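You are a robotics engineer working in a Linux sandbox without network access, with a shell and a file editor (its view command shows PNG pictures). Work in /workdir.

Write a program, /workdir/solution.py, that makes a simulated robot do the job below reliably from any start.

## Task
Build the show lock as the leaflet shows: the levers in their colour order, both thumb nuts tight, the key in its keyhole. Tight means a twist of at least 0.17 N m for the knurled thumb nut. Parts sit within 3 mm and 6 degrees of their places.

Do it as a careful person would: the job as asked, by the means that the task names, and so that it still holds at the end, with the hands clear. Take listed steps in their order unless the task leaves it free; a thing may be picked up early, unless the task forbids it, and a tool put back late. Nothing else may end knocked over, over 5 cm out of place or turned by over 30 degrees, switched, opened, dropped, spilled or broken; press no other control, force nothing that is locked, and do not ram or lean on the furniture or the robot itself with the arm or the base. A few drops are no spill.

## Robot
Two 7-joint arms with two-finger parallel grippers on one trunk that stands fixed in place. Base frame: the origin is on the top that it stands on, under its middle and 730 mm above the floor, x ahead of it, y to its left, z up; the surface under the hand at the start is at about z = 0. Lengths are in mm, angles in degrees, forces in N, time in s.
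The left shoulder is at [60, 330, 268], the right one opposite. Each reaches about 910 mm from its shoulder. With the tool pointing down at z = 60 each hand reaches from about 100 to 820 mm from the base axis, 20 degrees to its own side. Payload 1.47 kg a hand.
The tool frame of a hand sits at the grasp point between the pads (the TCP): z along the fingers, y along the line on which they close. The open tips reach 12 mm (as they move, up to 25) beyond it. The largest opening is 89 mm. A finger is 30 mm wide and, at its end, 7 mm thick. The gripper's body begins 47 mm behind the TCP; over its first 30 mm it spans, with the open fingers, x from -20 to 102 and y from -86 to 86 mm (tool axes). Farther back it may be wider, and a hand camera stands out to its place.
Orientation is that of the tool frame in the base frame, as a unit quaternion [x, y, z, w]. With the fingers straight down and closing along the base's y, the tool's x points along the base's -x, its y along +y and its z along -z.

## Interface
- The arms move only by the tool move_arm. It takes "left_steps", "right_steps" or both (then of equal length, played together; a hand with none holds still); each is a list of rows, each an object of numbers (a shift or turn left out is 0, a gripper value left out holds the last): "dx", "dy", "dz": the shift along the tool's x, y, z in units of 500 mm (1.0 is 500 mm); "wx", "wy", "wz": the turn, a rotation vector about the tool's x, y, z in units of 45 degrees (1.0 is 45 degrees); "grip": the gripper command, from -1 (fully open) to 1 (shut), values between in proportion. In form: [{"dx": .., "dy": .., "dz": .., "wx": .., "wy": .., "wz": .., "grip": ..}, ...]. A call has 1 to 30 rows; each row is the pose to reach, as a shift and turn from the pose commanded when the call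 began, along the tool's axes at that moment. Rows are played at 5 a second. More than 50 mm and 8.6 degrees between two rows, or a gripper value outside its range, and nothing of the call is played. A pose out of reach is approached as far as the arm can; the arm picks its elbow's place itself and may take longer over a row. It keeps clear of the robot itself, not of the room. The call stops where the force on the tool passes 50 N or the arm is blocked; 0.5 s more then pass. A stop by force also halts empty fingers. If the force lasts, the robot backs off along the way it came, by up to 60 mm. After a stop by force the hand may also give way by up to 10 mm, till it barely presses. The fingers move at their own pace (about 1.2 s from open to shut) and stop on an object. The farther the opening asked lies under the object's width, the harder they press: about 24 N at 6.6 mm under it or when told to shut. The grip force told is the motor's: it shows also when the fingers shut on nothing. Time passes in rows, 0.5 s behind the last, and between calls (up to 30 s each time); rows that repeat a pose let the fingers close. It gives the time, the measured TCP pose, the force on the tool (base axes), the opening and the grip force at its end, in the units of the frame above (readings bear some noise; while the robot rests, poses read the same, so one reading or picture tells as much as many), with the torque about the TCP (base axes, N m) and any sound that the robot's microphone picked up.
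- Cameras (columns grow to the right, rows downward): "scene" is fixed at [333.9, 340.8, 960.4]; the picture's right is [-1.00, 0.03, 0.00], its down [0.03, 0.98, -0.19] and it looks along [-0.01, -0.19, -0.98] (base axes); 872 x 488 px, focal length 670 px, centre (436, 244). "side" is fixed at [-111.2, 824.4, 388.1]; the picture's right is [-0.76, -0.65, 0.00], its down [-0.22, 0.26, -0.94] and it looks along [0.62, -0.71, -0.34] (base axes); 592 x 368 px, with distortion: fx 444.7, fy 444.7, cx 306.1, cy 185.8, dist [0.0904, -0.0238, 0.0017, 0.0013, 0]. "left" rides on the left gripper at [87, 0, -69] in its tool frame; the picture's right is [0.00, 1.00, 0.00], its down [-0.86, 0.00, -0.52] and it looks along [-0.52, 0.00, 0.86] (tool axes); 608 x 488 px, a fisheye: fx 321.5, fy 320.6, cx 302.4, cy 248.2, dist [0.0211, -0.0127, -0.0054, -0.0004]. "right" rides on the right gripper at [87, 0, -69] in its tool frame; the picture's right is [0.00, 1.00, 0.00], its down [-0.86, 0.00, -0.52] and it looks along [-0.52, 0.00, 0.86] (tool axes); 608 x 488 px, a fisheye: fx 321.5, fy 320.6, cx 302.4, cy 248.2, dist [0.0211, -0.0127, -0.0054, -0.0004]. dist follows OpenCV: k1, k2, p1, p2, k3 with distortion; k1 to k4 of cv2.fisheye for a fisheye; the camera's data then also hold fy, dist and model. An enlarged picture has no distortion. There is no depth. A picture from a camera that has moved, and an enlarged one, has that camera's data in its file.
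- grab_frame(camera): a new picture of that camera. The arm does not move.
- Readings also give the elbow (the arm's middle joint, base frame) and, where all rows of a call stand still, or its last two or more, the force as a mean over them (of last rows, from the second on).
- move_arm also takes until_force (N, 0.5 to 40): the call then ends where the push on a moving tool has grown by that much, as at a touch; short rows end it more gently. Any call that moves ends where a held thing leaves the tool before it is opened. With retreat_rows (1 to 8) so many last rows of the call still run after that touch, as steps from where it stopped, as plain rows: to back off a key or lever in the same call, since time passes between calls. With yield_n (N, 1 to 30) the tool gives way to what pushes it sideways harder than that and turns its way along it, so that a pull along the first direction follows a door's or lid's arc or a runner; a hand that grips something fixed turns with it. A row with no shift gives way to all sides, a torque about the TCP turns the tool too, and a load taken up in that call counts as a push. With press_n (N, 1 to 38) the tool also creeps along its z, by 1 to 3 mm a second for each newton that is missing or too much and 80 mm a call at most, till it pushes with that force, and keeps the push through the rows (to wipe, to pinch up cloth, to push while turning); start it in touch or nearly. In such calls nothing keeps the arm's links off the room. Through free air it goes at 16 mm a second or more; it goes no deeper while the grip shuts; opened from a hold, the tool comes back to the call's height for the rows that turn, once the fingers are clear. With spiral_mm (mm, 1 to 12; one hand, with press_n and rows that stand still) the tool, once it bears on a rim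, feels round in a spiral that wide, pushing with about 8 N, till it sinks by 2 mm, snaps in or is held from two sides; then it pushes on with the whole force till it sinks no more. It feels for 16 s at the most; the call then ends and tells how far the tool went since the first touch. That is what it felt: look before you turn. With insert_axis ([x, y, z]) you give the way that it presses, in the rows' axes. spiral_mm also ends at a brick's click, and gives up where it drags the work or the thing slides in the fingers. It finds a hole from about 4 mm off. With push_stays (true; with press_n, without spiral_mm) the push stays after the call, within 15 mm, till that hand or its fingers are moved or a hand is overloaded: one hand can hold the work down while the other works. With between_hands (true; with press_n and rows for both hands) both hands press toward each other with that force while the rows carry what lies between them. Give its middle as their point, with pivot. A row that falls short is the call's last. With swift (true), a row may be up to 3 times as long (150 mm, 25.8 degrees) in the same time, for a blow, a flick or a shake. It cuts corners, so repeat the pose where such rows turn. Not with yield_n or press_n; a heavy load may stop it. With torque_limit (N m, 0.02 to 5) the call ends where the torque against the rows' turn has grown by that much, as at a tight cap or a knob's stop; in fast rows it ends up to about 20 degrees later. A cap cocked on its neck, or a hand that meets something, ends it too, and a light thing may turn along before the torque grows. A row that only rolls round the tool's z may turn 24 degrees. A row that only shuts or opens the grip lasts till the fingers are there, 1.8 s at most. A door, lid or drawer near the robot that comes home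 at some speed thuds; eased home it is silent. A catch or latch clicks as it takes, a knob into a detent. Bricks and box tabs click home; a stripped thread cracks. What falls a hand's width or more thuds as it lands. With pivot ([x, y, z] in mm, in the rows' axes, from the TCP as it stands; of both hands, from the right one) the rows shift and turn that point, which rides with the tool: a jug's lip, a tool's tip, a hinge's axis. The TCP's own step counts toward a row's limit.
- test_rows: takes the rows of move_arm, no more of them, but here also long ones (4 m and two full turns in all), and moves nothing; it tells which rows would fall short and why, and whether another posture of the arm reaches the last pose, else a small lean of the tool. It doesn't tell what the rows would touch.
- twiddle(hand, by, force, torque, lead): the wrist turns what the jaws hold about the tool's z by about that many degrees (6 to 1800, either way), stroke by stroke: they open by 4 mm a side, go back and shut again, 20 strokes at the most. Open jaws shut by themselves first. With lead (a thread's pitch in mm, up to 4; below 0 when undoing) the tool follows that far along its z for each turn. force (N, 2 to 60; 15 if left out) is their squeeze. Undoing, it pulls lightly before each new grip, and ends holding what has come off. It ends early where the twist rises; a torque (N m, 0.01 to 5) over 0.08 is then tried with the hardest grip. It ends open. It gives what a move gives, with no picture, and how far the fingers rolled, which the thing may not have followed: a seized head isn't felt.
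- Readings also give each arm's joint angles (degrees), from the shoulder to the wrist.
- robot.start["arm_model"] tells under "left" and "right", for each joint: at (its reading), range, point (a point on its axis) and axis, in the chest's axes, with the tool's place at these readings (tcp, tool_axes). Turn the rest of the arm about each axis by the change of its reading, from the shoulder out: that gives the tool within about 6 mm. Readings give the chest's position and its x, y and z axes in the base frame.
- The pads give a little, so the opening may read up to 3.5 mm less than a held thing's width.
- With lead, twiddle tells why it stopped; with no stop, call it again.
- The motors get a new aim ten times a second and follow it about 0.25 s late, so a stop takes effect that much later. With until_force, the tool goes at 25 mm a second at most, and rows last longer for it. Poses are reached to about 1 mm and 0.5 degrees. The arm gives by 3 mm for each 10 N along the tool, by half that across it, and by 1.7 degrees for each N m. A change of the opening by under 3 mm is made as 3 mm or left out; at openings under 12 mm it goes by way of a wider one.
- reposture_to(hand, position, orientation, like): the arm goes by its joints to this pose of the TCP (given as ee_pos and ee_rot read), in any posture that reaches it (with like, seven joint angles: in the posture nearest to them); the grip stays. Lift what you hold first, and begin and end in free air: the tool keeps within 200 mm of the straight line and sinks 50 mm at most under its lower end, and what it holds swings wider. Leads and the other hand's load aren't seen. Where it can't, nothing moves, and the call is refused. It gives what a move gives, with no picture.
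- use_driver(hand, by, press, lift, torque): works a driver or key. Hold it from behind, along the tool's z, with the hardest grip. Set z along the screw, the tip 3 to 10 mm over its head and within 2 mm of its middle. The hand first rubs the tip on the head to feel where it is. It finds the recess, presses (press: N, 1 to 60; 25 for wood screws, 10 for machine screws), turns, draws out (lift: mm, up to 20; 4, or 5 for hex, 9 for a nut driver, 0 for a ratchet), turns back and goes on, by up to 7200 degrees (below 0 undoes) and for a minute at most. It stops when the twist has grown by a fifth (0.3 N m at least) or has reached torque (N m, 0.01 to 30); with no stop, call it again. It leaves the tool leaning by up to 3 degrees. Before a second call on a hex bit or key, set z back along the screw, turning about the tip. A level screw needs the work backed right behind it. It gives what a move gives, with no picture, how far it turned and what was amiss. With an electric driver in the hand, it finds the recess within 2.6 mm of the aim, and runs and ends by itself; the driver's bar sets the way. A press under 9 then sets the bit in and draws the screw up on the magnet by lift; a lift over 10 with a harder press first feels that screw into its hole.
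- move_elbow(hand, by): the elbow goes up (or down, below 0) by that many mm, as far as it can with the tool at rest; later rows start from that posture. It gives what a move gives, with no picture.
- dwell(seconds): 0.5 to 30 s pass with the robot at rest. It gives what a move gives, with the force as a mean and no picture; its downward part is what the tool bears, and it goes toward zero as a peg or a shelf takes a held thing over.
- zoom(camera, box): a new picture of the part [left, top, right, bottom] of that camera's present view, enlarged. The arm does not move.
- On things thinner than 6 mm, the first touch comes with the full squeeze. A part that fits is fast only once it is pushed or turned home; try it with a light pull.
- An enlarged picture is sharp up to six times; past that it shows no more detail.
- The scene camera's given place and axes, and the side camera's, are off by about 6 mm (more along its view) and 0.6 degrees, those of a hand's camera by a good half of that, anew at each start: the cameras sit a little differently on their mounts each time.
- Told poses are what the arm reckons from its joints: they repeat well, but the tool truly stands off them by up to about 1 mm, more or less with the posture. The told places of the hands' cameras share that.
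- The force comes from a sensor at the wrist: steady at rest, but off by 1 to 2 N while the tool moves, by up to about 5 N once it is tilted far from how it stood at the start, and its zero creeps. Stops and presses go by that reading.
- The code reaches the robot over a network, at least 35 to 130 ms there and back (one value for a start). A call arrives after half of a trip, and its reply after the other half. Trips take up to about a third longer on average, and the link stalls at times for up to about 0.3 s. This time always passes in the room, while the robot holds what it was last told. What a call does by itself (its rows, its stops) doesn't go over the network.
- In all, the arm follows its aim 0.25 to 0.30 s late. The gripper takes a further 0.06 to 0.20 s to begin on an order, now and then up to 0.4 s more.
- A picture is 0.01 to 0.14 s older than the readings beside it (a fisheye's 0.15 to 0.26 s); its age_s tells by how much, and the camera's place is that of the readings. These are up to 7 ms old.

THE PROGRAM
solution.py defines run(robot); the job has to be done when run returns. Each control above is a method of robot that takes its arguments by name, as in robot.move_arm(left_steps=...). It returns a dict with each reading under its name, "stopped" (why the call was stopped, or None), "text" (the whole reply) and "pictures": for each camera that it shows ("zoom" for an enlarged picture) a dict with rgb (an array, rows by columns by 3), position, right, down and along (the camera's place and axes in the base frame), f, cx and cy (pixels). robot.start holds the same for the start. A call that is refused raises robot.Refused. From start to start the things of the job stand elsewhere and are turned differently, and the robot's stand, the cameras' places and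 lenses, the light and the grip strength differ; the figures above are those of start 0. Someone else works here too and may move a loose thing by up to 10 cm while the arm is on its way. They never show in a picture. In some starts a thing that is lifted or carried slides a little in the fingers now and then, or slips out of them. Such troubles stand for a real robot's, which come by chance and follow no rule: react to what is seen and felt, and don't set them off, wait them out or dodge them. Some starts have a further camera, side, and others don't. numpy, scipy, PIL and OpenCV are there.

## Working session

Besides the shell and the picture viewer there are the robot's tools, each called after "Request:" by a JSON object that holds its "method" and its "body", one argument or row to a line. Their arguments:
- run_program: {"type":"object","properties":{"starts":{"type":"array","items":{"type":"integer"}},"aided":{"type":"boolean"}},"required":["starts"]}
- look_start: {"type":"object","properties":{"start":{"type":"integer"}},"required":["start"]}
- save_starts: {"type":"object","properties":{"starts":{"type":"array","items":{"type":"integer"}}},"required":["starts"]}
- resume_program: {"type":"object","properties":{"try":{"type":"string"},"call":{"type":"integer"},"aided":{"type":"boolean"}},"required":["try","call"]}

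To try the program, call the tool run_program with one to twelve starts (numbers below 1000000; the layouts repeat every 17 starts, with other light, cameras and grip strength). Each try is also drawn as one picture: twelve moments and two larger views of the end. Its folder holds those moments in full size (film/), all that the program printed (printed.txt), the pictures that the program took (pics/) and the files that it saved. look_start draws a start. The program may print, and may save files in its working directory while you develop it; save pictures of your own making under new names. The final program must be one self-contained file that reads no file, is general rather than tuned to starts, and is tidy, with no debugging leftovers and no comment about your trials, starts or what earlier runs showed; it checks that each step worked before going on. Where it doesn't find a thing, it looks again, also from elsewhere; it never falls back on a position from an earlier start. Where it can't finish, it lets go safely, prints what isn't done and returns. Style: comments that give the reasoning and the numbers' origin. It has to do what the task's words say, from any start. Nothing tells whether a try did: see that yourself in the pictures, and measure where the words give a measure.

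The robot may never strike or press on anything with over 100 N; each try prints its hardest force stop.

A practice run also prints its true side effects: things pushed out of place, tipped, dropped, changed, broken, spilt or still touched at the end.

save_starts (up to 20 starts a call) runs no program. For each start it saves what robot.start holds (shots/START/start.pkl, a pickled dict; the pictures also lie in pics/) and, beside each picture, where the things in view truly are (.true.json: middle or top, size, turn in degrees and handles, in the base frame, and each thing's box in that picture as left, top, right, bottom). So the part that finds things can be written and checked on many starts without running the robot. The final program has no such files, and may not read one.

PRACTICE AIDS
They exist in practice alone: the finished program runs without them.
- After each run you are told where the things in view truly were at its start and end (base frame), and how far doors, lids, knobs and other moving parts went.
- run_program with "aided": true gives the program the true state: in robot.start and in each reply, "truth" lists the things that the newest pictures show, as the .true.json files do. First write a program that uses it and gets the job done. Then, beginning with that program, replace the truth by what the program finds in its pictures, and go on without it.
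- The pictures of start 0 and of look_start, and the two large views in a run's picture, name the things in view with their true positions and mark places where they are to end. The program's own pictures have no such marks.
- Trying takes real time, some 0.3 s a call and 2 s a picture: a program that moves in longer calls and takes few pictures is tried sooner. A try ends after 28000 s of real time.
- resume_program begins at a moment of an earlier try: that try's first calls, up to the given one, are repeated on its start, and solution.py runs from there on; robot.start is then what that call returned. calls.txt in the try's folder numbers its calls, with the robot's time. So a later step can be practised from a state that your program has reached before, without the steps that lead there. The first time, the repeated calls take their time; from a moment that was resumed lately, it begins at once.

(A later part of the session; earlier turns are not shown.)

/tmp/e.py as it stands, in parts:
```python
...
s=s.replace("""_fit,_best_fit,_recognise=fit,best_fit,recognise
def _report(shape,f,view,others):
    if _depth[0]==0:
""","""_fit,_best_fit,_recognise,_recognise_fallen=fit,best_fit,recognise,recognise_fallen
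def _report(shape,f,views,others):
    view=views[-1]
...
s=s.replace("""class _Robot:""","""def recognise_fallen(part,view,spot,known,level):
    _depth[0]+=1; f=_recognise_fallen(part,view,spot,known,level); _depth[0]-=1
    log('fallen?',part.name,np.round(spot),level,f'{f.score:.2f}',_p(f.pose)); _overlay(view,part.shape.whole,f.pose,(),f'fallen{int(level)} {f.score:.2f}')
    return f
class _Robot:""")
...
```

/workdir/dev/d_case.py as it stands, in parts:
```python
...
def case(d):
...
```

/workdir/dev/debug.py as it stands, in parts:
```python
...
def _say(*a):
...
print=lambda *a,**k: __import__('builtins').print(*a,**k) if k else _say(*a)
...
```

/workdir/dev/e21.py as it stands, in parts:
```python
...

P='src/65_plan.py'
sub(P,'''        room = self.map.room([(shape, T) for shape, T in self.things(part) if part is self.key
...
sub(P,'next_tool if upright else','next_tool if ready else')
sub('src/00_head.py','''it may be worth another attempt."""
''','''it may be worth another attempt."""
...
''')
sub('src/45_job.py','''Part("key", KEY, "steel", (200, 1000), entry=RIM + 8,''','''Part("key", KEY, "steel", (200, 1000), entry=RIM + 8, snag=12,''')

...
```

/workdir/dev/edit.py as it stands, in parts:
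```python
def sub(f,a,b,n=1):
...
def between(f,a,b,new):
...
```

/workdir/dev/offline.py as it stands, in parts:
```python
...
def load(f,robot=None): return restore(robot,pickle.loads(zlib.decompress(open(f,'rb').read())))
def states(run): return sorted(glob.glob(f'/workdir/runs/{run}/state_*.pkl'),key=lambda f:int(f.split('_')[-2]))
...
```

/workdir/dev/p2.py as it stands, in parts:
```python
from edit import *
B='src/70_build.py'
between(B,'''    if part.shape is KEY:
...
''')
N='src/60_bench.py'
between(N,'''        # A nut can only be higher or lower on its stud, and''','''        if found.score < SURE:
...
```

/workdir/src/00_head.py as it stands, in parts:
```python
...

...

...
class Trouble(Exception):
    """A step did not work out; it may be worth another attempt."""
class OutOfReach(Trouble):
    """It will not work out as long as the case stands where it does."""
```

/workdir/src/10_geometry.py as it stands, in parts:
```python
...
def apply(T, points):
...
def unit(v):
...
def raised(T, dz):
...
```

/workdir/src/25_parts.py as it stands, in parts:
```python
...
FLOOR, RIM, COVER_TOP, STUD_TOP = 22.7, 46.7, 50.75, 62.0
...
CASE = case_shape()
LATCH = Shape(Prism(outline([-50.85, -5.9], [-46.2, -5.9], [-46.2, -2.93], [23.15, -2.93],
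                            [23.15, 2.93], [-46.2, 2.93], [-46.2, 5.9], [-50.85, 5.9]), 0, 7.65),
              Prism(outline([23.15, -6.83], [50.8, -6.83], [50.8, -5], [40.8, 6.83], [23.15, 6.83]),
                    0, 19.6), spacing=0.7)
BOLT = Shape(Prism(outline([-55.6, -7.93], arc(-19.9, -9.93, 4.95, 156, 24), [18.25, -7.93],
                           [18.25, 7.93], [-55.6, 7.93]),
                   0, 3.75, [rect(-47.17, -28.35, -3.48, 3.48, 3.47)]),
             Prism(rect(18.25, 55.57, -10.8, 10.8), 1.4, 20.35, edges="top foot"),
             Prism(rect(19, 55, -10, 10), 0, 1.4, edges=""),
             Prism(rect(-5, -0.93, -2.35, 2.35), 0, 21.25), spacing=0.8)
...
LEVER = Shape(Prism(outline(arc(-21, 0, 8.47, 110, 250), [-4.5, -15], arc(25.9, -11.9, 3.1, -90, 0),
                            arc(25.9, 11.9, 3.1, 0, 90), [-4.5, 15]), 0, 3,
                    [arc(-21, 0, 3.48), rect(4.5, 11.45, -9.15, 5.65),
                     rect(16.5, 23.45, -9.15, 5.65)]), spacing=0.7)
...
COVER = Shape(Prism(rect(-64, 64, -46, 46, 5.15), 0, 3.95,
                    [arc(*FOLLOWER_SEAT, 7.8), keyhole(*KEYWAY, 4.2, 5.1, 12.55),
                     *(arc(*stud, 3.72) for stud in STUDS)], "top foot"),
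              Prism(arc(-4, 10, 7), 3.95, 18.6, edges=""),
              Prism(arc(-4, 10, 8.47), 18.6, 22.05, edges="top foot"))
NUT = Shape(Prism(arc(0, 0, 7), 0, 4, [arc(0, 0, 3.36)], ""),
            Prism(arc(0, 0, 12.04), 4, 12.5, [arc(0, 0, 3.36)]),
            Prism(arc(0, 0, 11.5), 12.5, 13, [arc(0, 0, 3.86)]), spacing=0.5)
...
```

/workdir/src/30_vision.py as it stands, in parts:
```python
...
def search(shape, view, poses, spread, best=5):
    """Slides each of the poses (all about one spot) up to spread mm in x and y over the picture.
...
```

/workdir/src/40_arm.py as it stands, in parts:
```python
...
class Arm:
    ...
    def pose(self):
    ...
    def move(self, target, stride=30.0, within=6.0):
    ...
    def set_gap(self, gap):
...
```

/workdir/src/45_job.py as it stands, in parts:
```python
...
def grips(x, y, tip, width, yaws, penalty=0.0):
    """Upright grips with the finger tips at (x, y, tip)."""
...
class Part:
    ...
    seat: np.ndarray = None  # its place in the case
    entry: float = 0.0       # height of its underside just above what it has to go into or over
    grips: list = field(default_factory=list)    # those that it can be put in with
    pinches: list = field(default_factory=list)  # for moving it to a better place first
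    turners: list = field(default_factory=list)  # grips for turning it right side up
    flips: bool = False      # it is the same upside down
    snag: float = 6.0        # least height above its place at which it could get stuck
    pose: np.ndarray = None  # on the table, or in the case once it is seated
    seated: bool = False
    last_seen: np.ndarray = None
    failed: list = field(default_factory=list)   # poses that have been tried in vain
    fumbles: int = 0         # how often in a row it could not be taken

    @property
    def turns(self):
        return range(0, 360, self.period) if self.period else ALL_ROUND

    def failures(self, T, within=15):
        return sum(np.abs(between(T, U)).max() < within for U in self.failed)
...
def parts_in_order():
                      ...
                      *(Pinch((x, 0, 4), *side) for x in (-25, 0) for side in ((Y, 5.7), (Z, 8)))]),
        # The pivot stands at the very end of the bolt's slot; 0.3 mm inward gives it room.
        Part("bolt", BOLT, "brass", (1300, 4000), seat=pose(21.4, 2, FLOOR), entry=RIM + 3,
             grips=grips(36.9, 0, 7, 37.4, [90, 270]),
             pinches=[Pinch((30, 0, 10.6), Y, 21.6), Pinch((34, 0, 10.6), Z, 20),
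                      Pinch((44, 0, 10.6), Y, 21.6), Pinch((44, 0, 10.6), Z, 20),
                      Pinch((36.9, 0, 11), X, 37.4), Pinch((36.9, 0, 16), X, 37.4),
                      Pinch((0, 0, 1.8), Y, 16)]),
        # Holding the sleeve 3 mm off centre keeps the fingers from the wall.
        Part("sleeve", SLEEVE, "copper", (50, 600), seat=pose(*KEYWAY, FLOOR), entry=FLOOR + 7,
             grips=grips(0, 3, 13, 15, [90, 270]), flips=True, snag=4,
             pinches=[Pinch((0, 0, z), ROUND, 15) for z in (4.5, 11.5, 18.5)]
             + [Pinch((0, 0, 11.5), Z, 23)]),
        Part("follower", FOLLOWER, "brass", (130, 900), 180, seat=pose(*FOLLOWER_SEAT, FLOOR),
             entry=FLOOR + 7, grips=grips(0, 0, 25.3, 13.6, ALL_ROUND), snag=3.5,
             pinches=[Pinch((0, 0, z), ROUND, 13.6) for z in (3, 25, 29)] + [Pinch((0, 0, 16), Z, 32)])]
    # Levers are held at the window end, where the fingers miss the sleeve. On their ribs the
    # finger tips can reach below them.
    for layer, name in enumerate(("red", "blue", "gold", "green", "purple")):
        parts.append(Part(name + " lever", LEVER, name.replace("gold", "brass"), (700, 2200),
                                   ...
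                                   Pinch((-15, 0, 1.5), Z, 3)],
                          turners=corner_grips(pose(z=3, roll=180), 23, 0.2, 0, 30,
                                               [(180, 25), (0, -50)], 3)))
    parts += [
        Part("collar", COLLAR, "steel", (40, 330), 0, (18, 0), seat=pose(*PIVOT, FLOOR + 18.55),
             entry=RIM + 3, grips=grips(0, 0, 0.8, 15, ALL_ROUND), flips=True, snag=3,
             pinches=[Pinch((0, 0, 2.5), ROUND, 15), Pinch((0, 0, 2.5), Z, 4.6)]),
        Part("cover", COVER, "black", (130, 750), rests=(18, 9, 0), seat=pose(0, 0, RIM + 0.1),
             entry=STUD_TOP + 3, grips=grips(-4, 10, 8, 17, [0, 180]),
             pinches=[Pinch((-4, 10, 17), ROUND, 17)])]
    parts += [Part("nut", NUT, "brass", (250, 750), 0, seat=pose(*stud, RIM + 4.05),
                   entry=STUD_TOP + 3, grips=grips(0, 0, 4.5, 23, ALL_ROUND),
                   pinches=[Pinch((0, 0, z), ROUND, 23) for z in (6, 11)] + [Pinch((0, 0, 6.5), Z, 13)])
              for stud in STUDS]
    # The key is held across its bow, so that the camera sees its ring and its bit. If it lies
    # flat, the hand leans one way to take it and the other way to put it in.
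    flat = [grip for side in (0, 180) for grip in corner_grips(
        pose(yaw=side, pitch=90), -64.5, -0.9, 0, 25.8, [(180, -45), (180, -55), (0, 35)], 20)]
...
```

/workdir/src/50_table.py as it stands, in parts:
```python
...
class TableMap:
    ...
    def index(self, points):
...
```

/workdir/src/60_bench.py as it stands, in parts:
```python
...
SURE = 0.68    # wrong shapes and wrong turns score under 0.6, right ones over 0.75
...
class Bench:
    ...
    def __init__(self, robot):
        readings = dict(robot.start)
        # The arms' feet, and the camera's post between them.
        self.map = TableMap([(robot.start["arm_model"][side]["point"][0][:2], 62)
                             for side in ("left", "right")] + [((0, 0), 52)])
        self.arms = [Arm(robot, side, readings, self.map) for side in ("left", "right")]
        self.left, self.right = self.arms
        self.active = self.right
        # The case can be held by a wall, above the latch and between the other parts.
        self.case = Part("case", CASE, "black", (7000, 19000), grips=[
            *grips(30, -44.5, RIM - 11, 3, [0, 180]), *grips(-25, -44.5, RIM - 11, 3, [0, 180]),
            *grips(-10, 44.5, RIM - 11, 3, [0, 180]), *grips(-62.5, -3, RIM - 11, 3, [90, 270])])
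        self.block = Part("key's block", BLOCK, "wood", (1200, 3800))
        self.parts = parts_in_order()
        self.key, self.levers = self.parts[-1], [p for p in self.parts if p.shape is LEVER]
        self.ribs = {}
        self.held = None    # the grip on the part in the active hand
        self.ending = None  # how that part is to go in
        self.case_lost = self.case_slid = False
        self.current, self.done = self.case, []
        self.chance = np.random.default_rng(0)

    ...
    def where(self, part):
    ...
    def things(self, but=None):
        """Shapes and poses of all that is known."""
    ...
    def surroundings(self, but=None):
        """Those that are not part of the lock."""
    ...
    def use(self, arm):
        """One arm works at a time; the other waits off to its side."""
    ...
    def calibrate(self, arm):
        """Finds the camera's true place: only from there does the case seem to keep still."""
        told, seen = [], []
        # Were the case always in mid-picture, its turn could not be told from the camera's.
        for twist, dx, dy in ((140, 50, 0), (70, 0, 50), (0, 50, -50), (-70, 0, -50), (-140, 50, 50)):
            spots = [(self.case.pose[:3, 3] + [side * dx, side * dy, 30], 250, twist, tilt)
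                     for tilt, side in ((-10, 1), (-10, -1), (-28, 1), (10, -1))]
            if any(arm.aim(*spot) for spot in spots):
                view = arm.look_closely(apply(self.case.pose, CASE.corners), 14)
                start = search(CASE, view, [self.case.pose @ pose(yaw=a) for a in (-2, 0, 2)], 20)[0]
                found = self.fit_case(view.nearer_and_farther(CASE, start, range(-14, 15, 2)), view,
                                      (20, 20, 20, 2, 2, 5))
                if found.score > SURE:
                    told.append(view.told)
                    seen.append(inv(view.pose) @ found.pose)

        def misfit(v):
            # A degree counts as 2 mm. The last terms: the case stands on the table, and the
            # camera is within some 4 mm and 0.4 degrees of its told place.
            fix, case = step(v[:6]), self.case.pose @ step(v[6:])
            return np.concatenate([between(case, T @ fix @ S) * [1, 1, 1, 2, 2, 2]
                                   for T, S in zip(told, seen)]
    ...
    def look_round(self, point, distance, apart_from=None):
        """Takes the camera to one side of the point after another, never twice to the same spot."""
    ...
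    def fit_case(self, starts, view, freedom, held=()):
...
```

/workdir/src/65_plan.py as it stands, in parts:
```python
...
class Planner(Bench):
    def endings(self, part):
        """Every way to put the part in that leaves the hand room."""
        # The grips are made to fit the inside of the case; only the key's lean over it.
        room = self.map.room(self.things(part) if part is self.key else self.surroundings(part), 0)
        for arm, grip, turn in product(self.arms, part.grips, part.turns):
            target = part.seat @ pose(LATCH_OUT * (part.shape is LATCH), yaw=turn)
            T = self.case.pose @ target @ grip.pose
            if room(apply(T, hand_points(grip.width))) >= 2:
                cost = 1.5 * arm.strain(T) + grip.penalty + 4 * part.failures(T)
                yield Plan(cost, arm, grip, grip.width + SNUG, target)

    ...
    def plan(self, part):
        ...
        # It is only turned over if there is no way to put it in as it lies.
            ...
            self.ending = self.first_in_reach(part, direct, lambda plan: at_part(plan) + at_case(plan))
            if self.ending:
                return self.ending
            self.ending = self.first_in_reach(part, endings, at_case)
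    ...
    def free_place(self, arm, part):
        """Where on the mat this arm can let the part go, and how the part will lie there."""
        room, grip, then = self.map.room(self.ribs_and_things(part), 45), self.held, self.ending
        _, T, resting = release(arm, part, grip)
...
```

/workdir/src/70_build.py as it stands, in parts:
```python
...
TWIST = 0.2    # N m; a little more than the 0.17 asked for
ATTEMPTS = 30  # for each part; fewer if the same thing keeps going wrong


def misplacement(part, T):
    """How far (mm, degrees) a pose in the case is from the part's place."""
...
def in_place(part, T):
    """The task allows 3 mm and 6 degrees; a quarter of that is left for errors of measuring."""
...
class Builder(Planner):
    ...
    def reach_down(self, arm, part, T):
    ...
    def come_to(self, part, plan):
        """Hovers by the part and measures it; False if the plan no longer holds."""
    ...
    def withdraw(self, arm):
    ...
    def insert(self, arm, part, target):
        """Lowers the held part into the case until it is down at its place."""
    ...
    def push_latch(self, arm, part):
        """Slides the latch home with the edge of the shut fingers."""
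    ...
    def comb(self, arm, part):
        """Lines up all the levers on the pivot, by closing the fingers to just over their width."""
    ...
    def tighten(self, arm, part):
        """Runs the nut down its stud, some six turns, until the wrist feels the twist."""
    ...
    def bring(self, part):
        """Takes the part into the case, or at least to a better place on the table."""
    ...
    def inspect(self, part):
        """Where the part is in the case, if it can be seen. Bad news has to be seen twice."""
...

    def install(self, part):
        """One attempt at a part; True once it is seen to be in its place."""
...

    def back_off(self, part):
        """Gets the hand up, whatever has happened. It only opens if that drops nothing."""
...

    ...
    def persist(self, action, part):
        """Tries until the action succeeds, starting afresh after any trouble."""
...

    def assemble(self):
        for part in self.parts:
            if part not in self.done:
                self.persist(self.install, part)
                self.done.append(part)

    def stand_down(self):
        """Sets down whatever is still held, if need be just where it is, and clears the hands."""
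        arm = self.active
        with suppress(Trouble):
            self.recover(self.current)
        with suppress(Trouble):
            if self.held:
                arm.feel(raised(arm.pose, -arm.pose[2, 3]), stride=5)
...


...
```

```bash
cd /workdir && for r in runs/02[35]_*; do echo -n "$(grep -m1 'recognise case' $r/log.txt | awk '{print $(NF-3),$(NF-2)}' | sed 's/(.*,//') /$(grep -m1 'calibrate left' $r/log.txt | sed 's/.*fix \[//' | awk '{print $3}') ; "; done; echo
cd dev && cat > p3.py <<'EOF'
from edit import *
B='src/70_build.py'; N='src/60_bench.py'; Pl='src/65_plan.py'; J='src/45_job.py'
sub('src/00_head.py','''    """It will not work out as long as the case stands where it does."""
''','''    """It will not work out as long as the case stands where it does."""


class Setback(Exception):
    """A step that was done has come undone."""
''')
between(N,'''                start = search(CASE, view, [self.case.pose @ pose(yaw=a) for a in (-2, 0, 2)], 20)[0]''','''                if found.score > SURE:
                    told''','''                # The camera is off most along its view, which makes the case seem higher or lower.
                starts = [search(CASE, view, [self.case.pose @ pose(z=z, yaw=a) for a in (-2, 0, 2)], 20)[0]
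                          for z in range(-18, 19, 3)]
                found = self.fit_case(starts, view, (20, 20, 20, 2, 2, 5))
''')
sub(N,'''        self.held = None    # the grip on the part in the active hand
        self.ending = None  # how that part is to go in
''','''        self.held = None  # the grip on the part in the active hand
''')
sub(J,'''    seated: bool = False
''','''    seated: bool = False
    ending: tuple = None     # the plan by which it is to go in
''')
sub(Pl,'self.ending =','part.ending =',0); sub(Pl,'if self.ending:','if part.ending:',0); sub(Pl,'return self.ending','return part.ending'); sub(Pl,'self.held, self.ending','self.held, part.ending')
sub(B,'self.ending','part.ending',0)
sub(Pl,'''        # The grips are made to fit the inside of the case; only the key's lean over it.
        room = self.map.room(self.things(part) if part is self.key else self.surroundings(part), 0)
''','''        # The grips are made to fit the case as it is at the part's turn; only the key's lean over it.
        later = [(p.shape, self.where(p)) for p in self.parts[self.parts.index(part) + 1:] if p.seated]
        room = self.map.room(self.things(part) if part is self.key else self.surroundings(part) + later, 0)
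''')
sub(J,'''        # Holding the sleeve 3 mm off centre keeps the fingers from the wall.
''','''        # Holding the sleeve 3 mm off centre keeps the fingers from the wall. Should it have to be
        # put right later, they must stay above the levers.
''')
sub(J,'''             grips=grips(0, 3, 13, 15, [90, 270]), flips=True, snag=4,
''','''             grips=grips(0, 3, 13, 15, [90, 270]) + grips(0, 3, 19.3, 15, [90, 270], 20),
             flips=True, snag=4,
''')
sub(J,'''             entry=STUD_TOP + 3, grips=grips(-4, 10, 8, 17, [0, 180]),
''','''             entry=STUD_TOP + 3, grips=grips(-4, 10, 8, 17, [0, 180]), snag=8,
''')
sub(B,'''ATTEMPTS = 30  # for each part; fewer if the same thing keeps going wrong
''','''ATTEMPTS = 30  # for each part; fewer if the same thing keeps going wrong
SETBACKS = 6   # in all
''')
sub(B,'''            return self.use(part.ending.arm)
        try:
''','''            return self.use(part.ending.arm)
        if part.shape is COVER and np.linalg.norm(T[:2, 3]) > 100:
            self.audit()
        try:
''')
between(B,'''    def install(self, part):''','''    def back_off''','''    def verify(self, part):
        """Whether the part is seen to be in its place."""
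        seen = self.inspect(part)
        if seen is not None and in_place(part, seen):
            part.pose = seen
            return True
        part.last_seen = apply(self.where(part), part.shape.centre)
        # A nut that stands too high is turned further, and a key that leans is put in afresh.
        if seen is not None and part is self.key:
            part.pose, part.seated = self.case.pose @ seen, False
        elif seen is None or part.shape is not NUT:
            part.pose, part.seated = None, False
        return False

    def audit(self):
        """Whatever fell into the case or was drawn out of it may have upset the parts on top."""
        next(self.look_round(apply(self.case.pose, CASE.centre), 220), None)
        for part in self.done:
            if part.shape is not BOLT and part not in self.levers[:-1] and not self.verify(part):
                self.done.remove(part)
                raise Setback(f"the {part.name} is no longer in its place")

    def install(self, part):
        """One attempt at a part; True once it is seen to be in its place."""
        if not part.seated:
            self.bring(part)
        if not part.seated:
            return False
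        if part.shape is LATCH:
            self.push_latch(self.active, part)
        if part.shape is NUT:
            self.tighten(self.active, part)
        # The last lever hides the others, which may have been turned a little meanwhile.
        if part.shape is LEVER and (part is self.levers[-1] or misplacement(part, part.pose)[1] > 2):
            self.comb(self.active, part)
        if not self.verify(part):
            raise Trouble(f"the {part.name} is not to be seen in its place")
        return True

''')
between(B,'''    def assemble(self):''','''    def stand_down''','''    def assemble(self):
        for _ in range(SETBACKS):
            try:
                for part in self.parts:
                    if part not in self.done:
                        self.persist(self.install, part)
                        self.done.append(part)
                return
            except Setback as setback:
                print(f"A step has to be done again: {setback}.")
        raise Trouble("the parts do not stay in their places")

''')
EOF
python3 p3.py && cat > upset.py <<'EOF'


# ---- upset test (debug only): disturb a seated part just before the cover
_bring=Builder.bring
def _upset(s):
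    import os
    n=int(abs(s.left.mount[0,3]*1e4+s.case.pose[0,3]*1e3)); rng=np.random.default_rng(n)
    mode=('follower_drop','follower_lean','follower_turn','sleeve_turn','sleeve_drop','collar_drop')[n%6]
    part=[p for p in s.parts if p.name==mode.split('_')[0]][0]; _say('UPSET',mode)
    keep,old=part.pose,part.ending
    part.pose,part.seated=s.where(part),False
    plan=s.plan(part); s.come_to(part,plan); arm=plan.arm
    T=part.pose@plan.grip.pose; s.reach_down(arm,part,T); arm.set_gap(0); T=arm.pose; c=pose(*part.pose[:3,3])
    if 'turn' in mode: arm.move(c@pose(yaw=rng.choice([-20,20]))@inv(c)@T,6)
    else:
        up=5 if 'lean' in mode else 28
        arm.move(raised(T,up),6)
        d=apply(s.case.pose,[rng.uniform(-45,10),rng.uniform(-25,25),0])-part.pose[:3,3]; d[2]=0
        arm.move(pose(*(4*unit(d) if 'lean' in mode else d))@arm.pose,6)
    arm.set_gap(plan.gap); s.withdraw(arm)
    part.pose,part.seated,part.ending=keep,True,old; part.failed.clear()
def _bring2(s,part):
    if part.shape is COVER and not vars(s).get('upset'):
        s.upset=True; _upset(s)
    return _bring(s,part)
Builder.bring=_bring2
EOF
cd .. && grep -n "ending" dev/debug.py | head -3; dev/build.sh debug upset && python3 - <<'EOF'
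import sys; sys.path.insert(0,'/workdir/dev')
from offline import *
for run in ('025_start100','025_start103','025_start109'):
    b=load([f for f in states(run) if 'cover' in f][0])
    for p in (b.parts[0],b.parts[2],b.parts[3],b.parts[8],b.parts[9]):
        print(run,p.name,[(e.arm.side,round(e.cost,1),e.grip.penalty) for e in b.endings(p)][:4])
EOF
```

```text
0.95 -1.3 /-0.1 ; 1.00 0.5 /-0.05 ; 0.98 4.6 /4.84 ; 0.99 -1.4 /-1.53 ; 0.99 -1.9 /-2.34 ; 0.99 -4.7 /-5.18 ; 0.96 -0.3 /0.04 ; 0.99 2.0 /2.17 ; 0.89 4.6 /3.24 ; 1.00 -4.8 /-4.7 ; 0.93 2.8 /2.66 ; 0.99 -4.8 /-4.77 ; 0.97 3.1 /3.66 ; 1.00 -2.3 /-2.48 ; 0.96 -3.4 /-3.4 ; 0.92 -6.5 /-6. ; 1.00 -1.6 /-1.96 ; 0.97 4.4 /4.15 ; 0.99 -2.3 /-2.55 ; 1.00 -4.2 /-4.76 ; 0.99 -8.0 /-7.78 ; 0.96 2.6 /3.83 ; 0.99 -3.7 /-3.69 ; 0.99 5.6 /5.56 ; 
2406 solution.py
025_start100 latch bar []
025_start100 sleeve [('left', np.float64(20.6), 20), ('left', np.float64(20.3), 20), ('right', np.float64(20.6), 20), ('right', np.float64(20.3), 20)]
025_start100 follower [('left', np.float64(0.6), 0.0), ('left', np.float64(0.3), 0.0), ('left', np.float64(1.8), 0.0), ('left', np.float64(0.2), 0.0)]
025_start100 purple lever [('left', np.float64(0.7), 0.0), ('left', np.float64(0.2), 0.0), ('left', np.float64(9.7), 9), ('left', np.float64(9.2), 9)]
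025_start100 collar [('left', np.float64(0.7), 0.0), ('left', np.float64(2.8), 0.0), ('left', np.float64(5.9), 0.0), ('left', np.float64(4.8), 0.0)]
025_start103 latch bar []
025_start103 sleeve [('left', np.float64(20.4), 20), ('left', np.float64(20.5), 20), ('right', np.float64(26.7), 20), ('right', np.float64(32.5), 20)]
025_start103 follower [('left', np.float64(0.0), 0.0), ('left', np.float64(6.6), 0.0), ('left', np.float64(0.1), 0.0), ('left', np.float64(4.1), 0.0)]
025_start103 purple lever [('left', np.float64(2.0), 0.0), ('left', np.float64(7.6), 0.0), ('left', np.float64(11.0), 9), ('left', np.float64(16.6), 9)]
025_start103 collar [('left', np.float64(0.0), 0.0), ('left', np.float64(0.1), 0.0), ('left', np.float64(0.2), 0.0), ('left', np.float64(0.3), 0.0)]
025_start109 latch bar [('left', np.float64(6.1), 6), ('right', np.float64(9.9), 6)]
025_start109 sleeve [('left', np.float64(20.3), 20), ('left', np.float64(20.6), 20), ('right', np.float64(20.3), 20), ('right', np.float64(20.6), 20)]
025_start109 follower [('left', np.float64(0.1), 0.0), ('left', np.float64(4.6), 0.0), ('left', np.float64(0.0), 0.0), ('left', np.float64(6.1), 0.0)]
025_start109 purple lever [('left', np.float64(3.0), 0.0), ('left', np.float64(5.8), 0.0), ('left', np.float64(12.0), 9), ('left', np.float64(14.8), 9)]
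025_start109 collar [('left', np.float64(0.1), 0.0), ('left', np.float64(0.0), 0.0), ('left', np.float64(0.1), 0.0), ('left', np.float64(0.2), 0.0)]
```

```bash
cd /workdir && cp -r src keep/src_026
```

```text
(no output)
```

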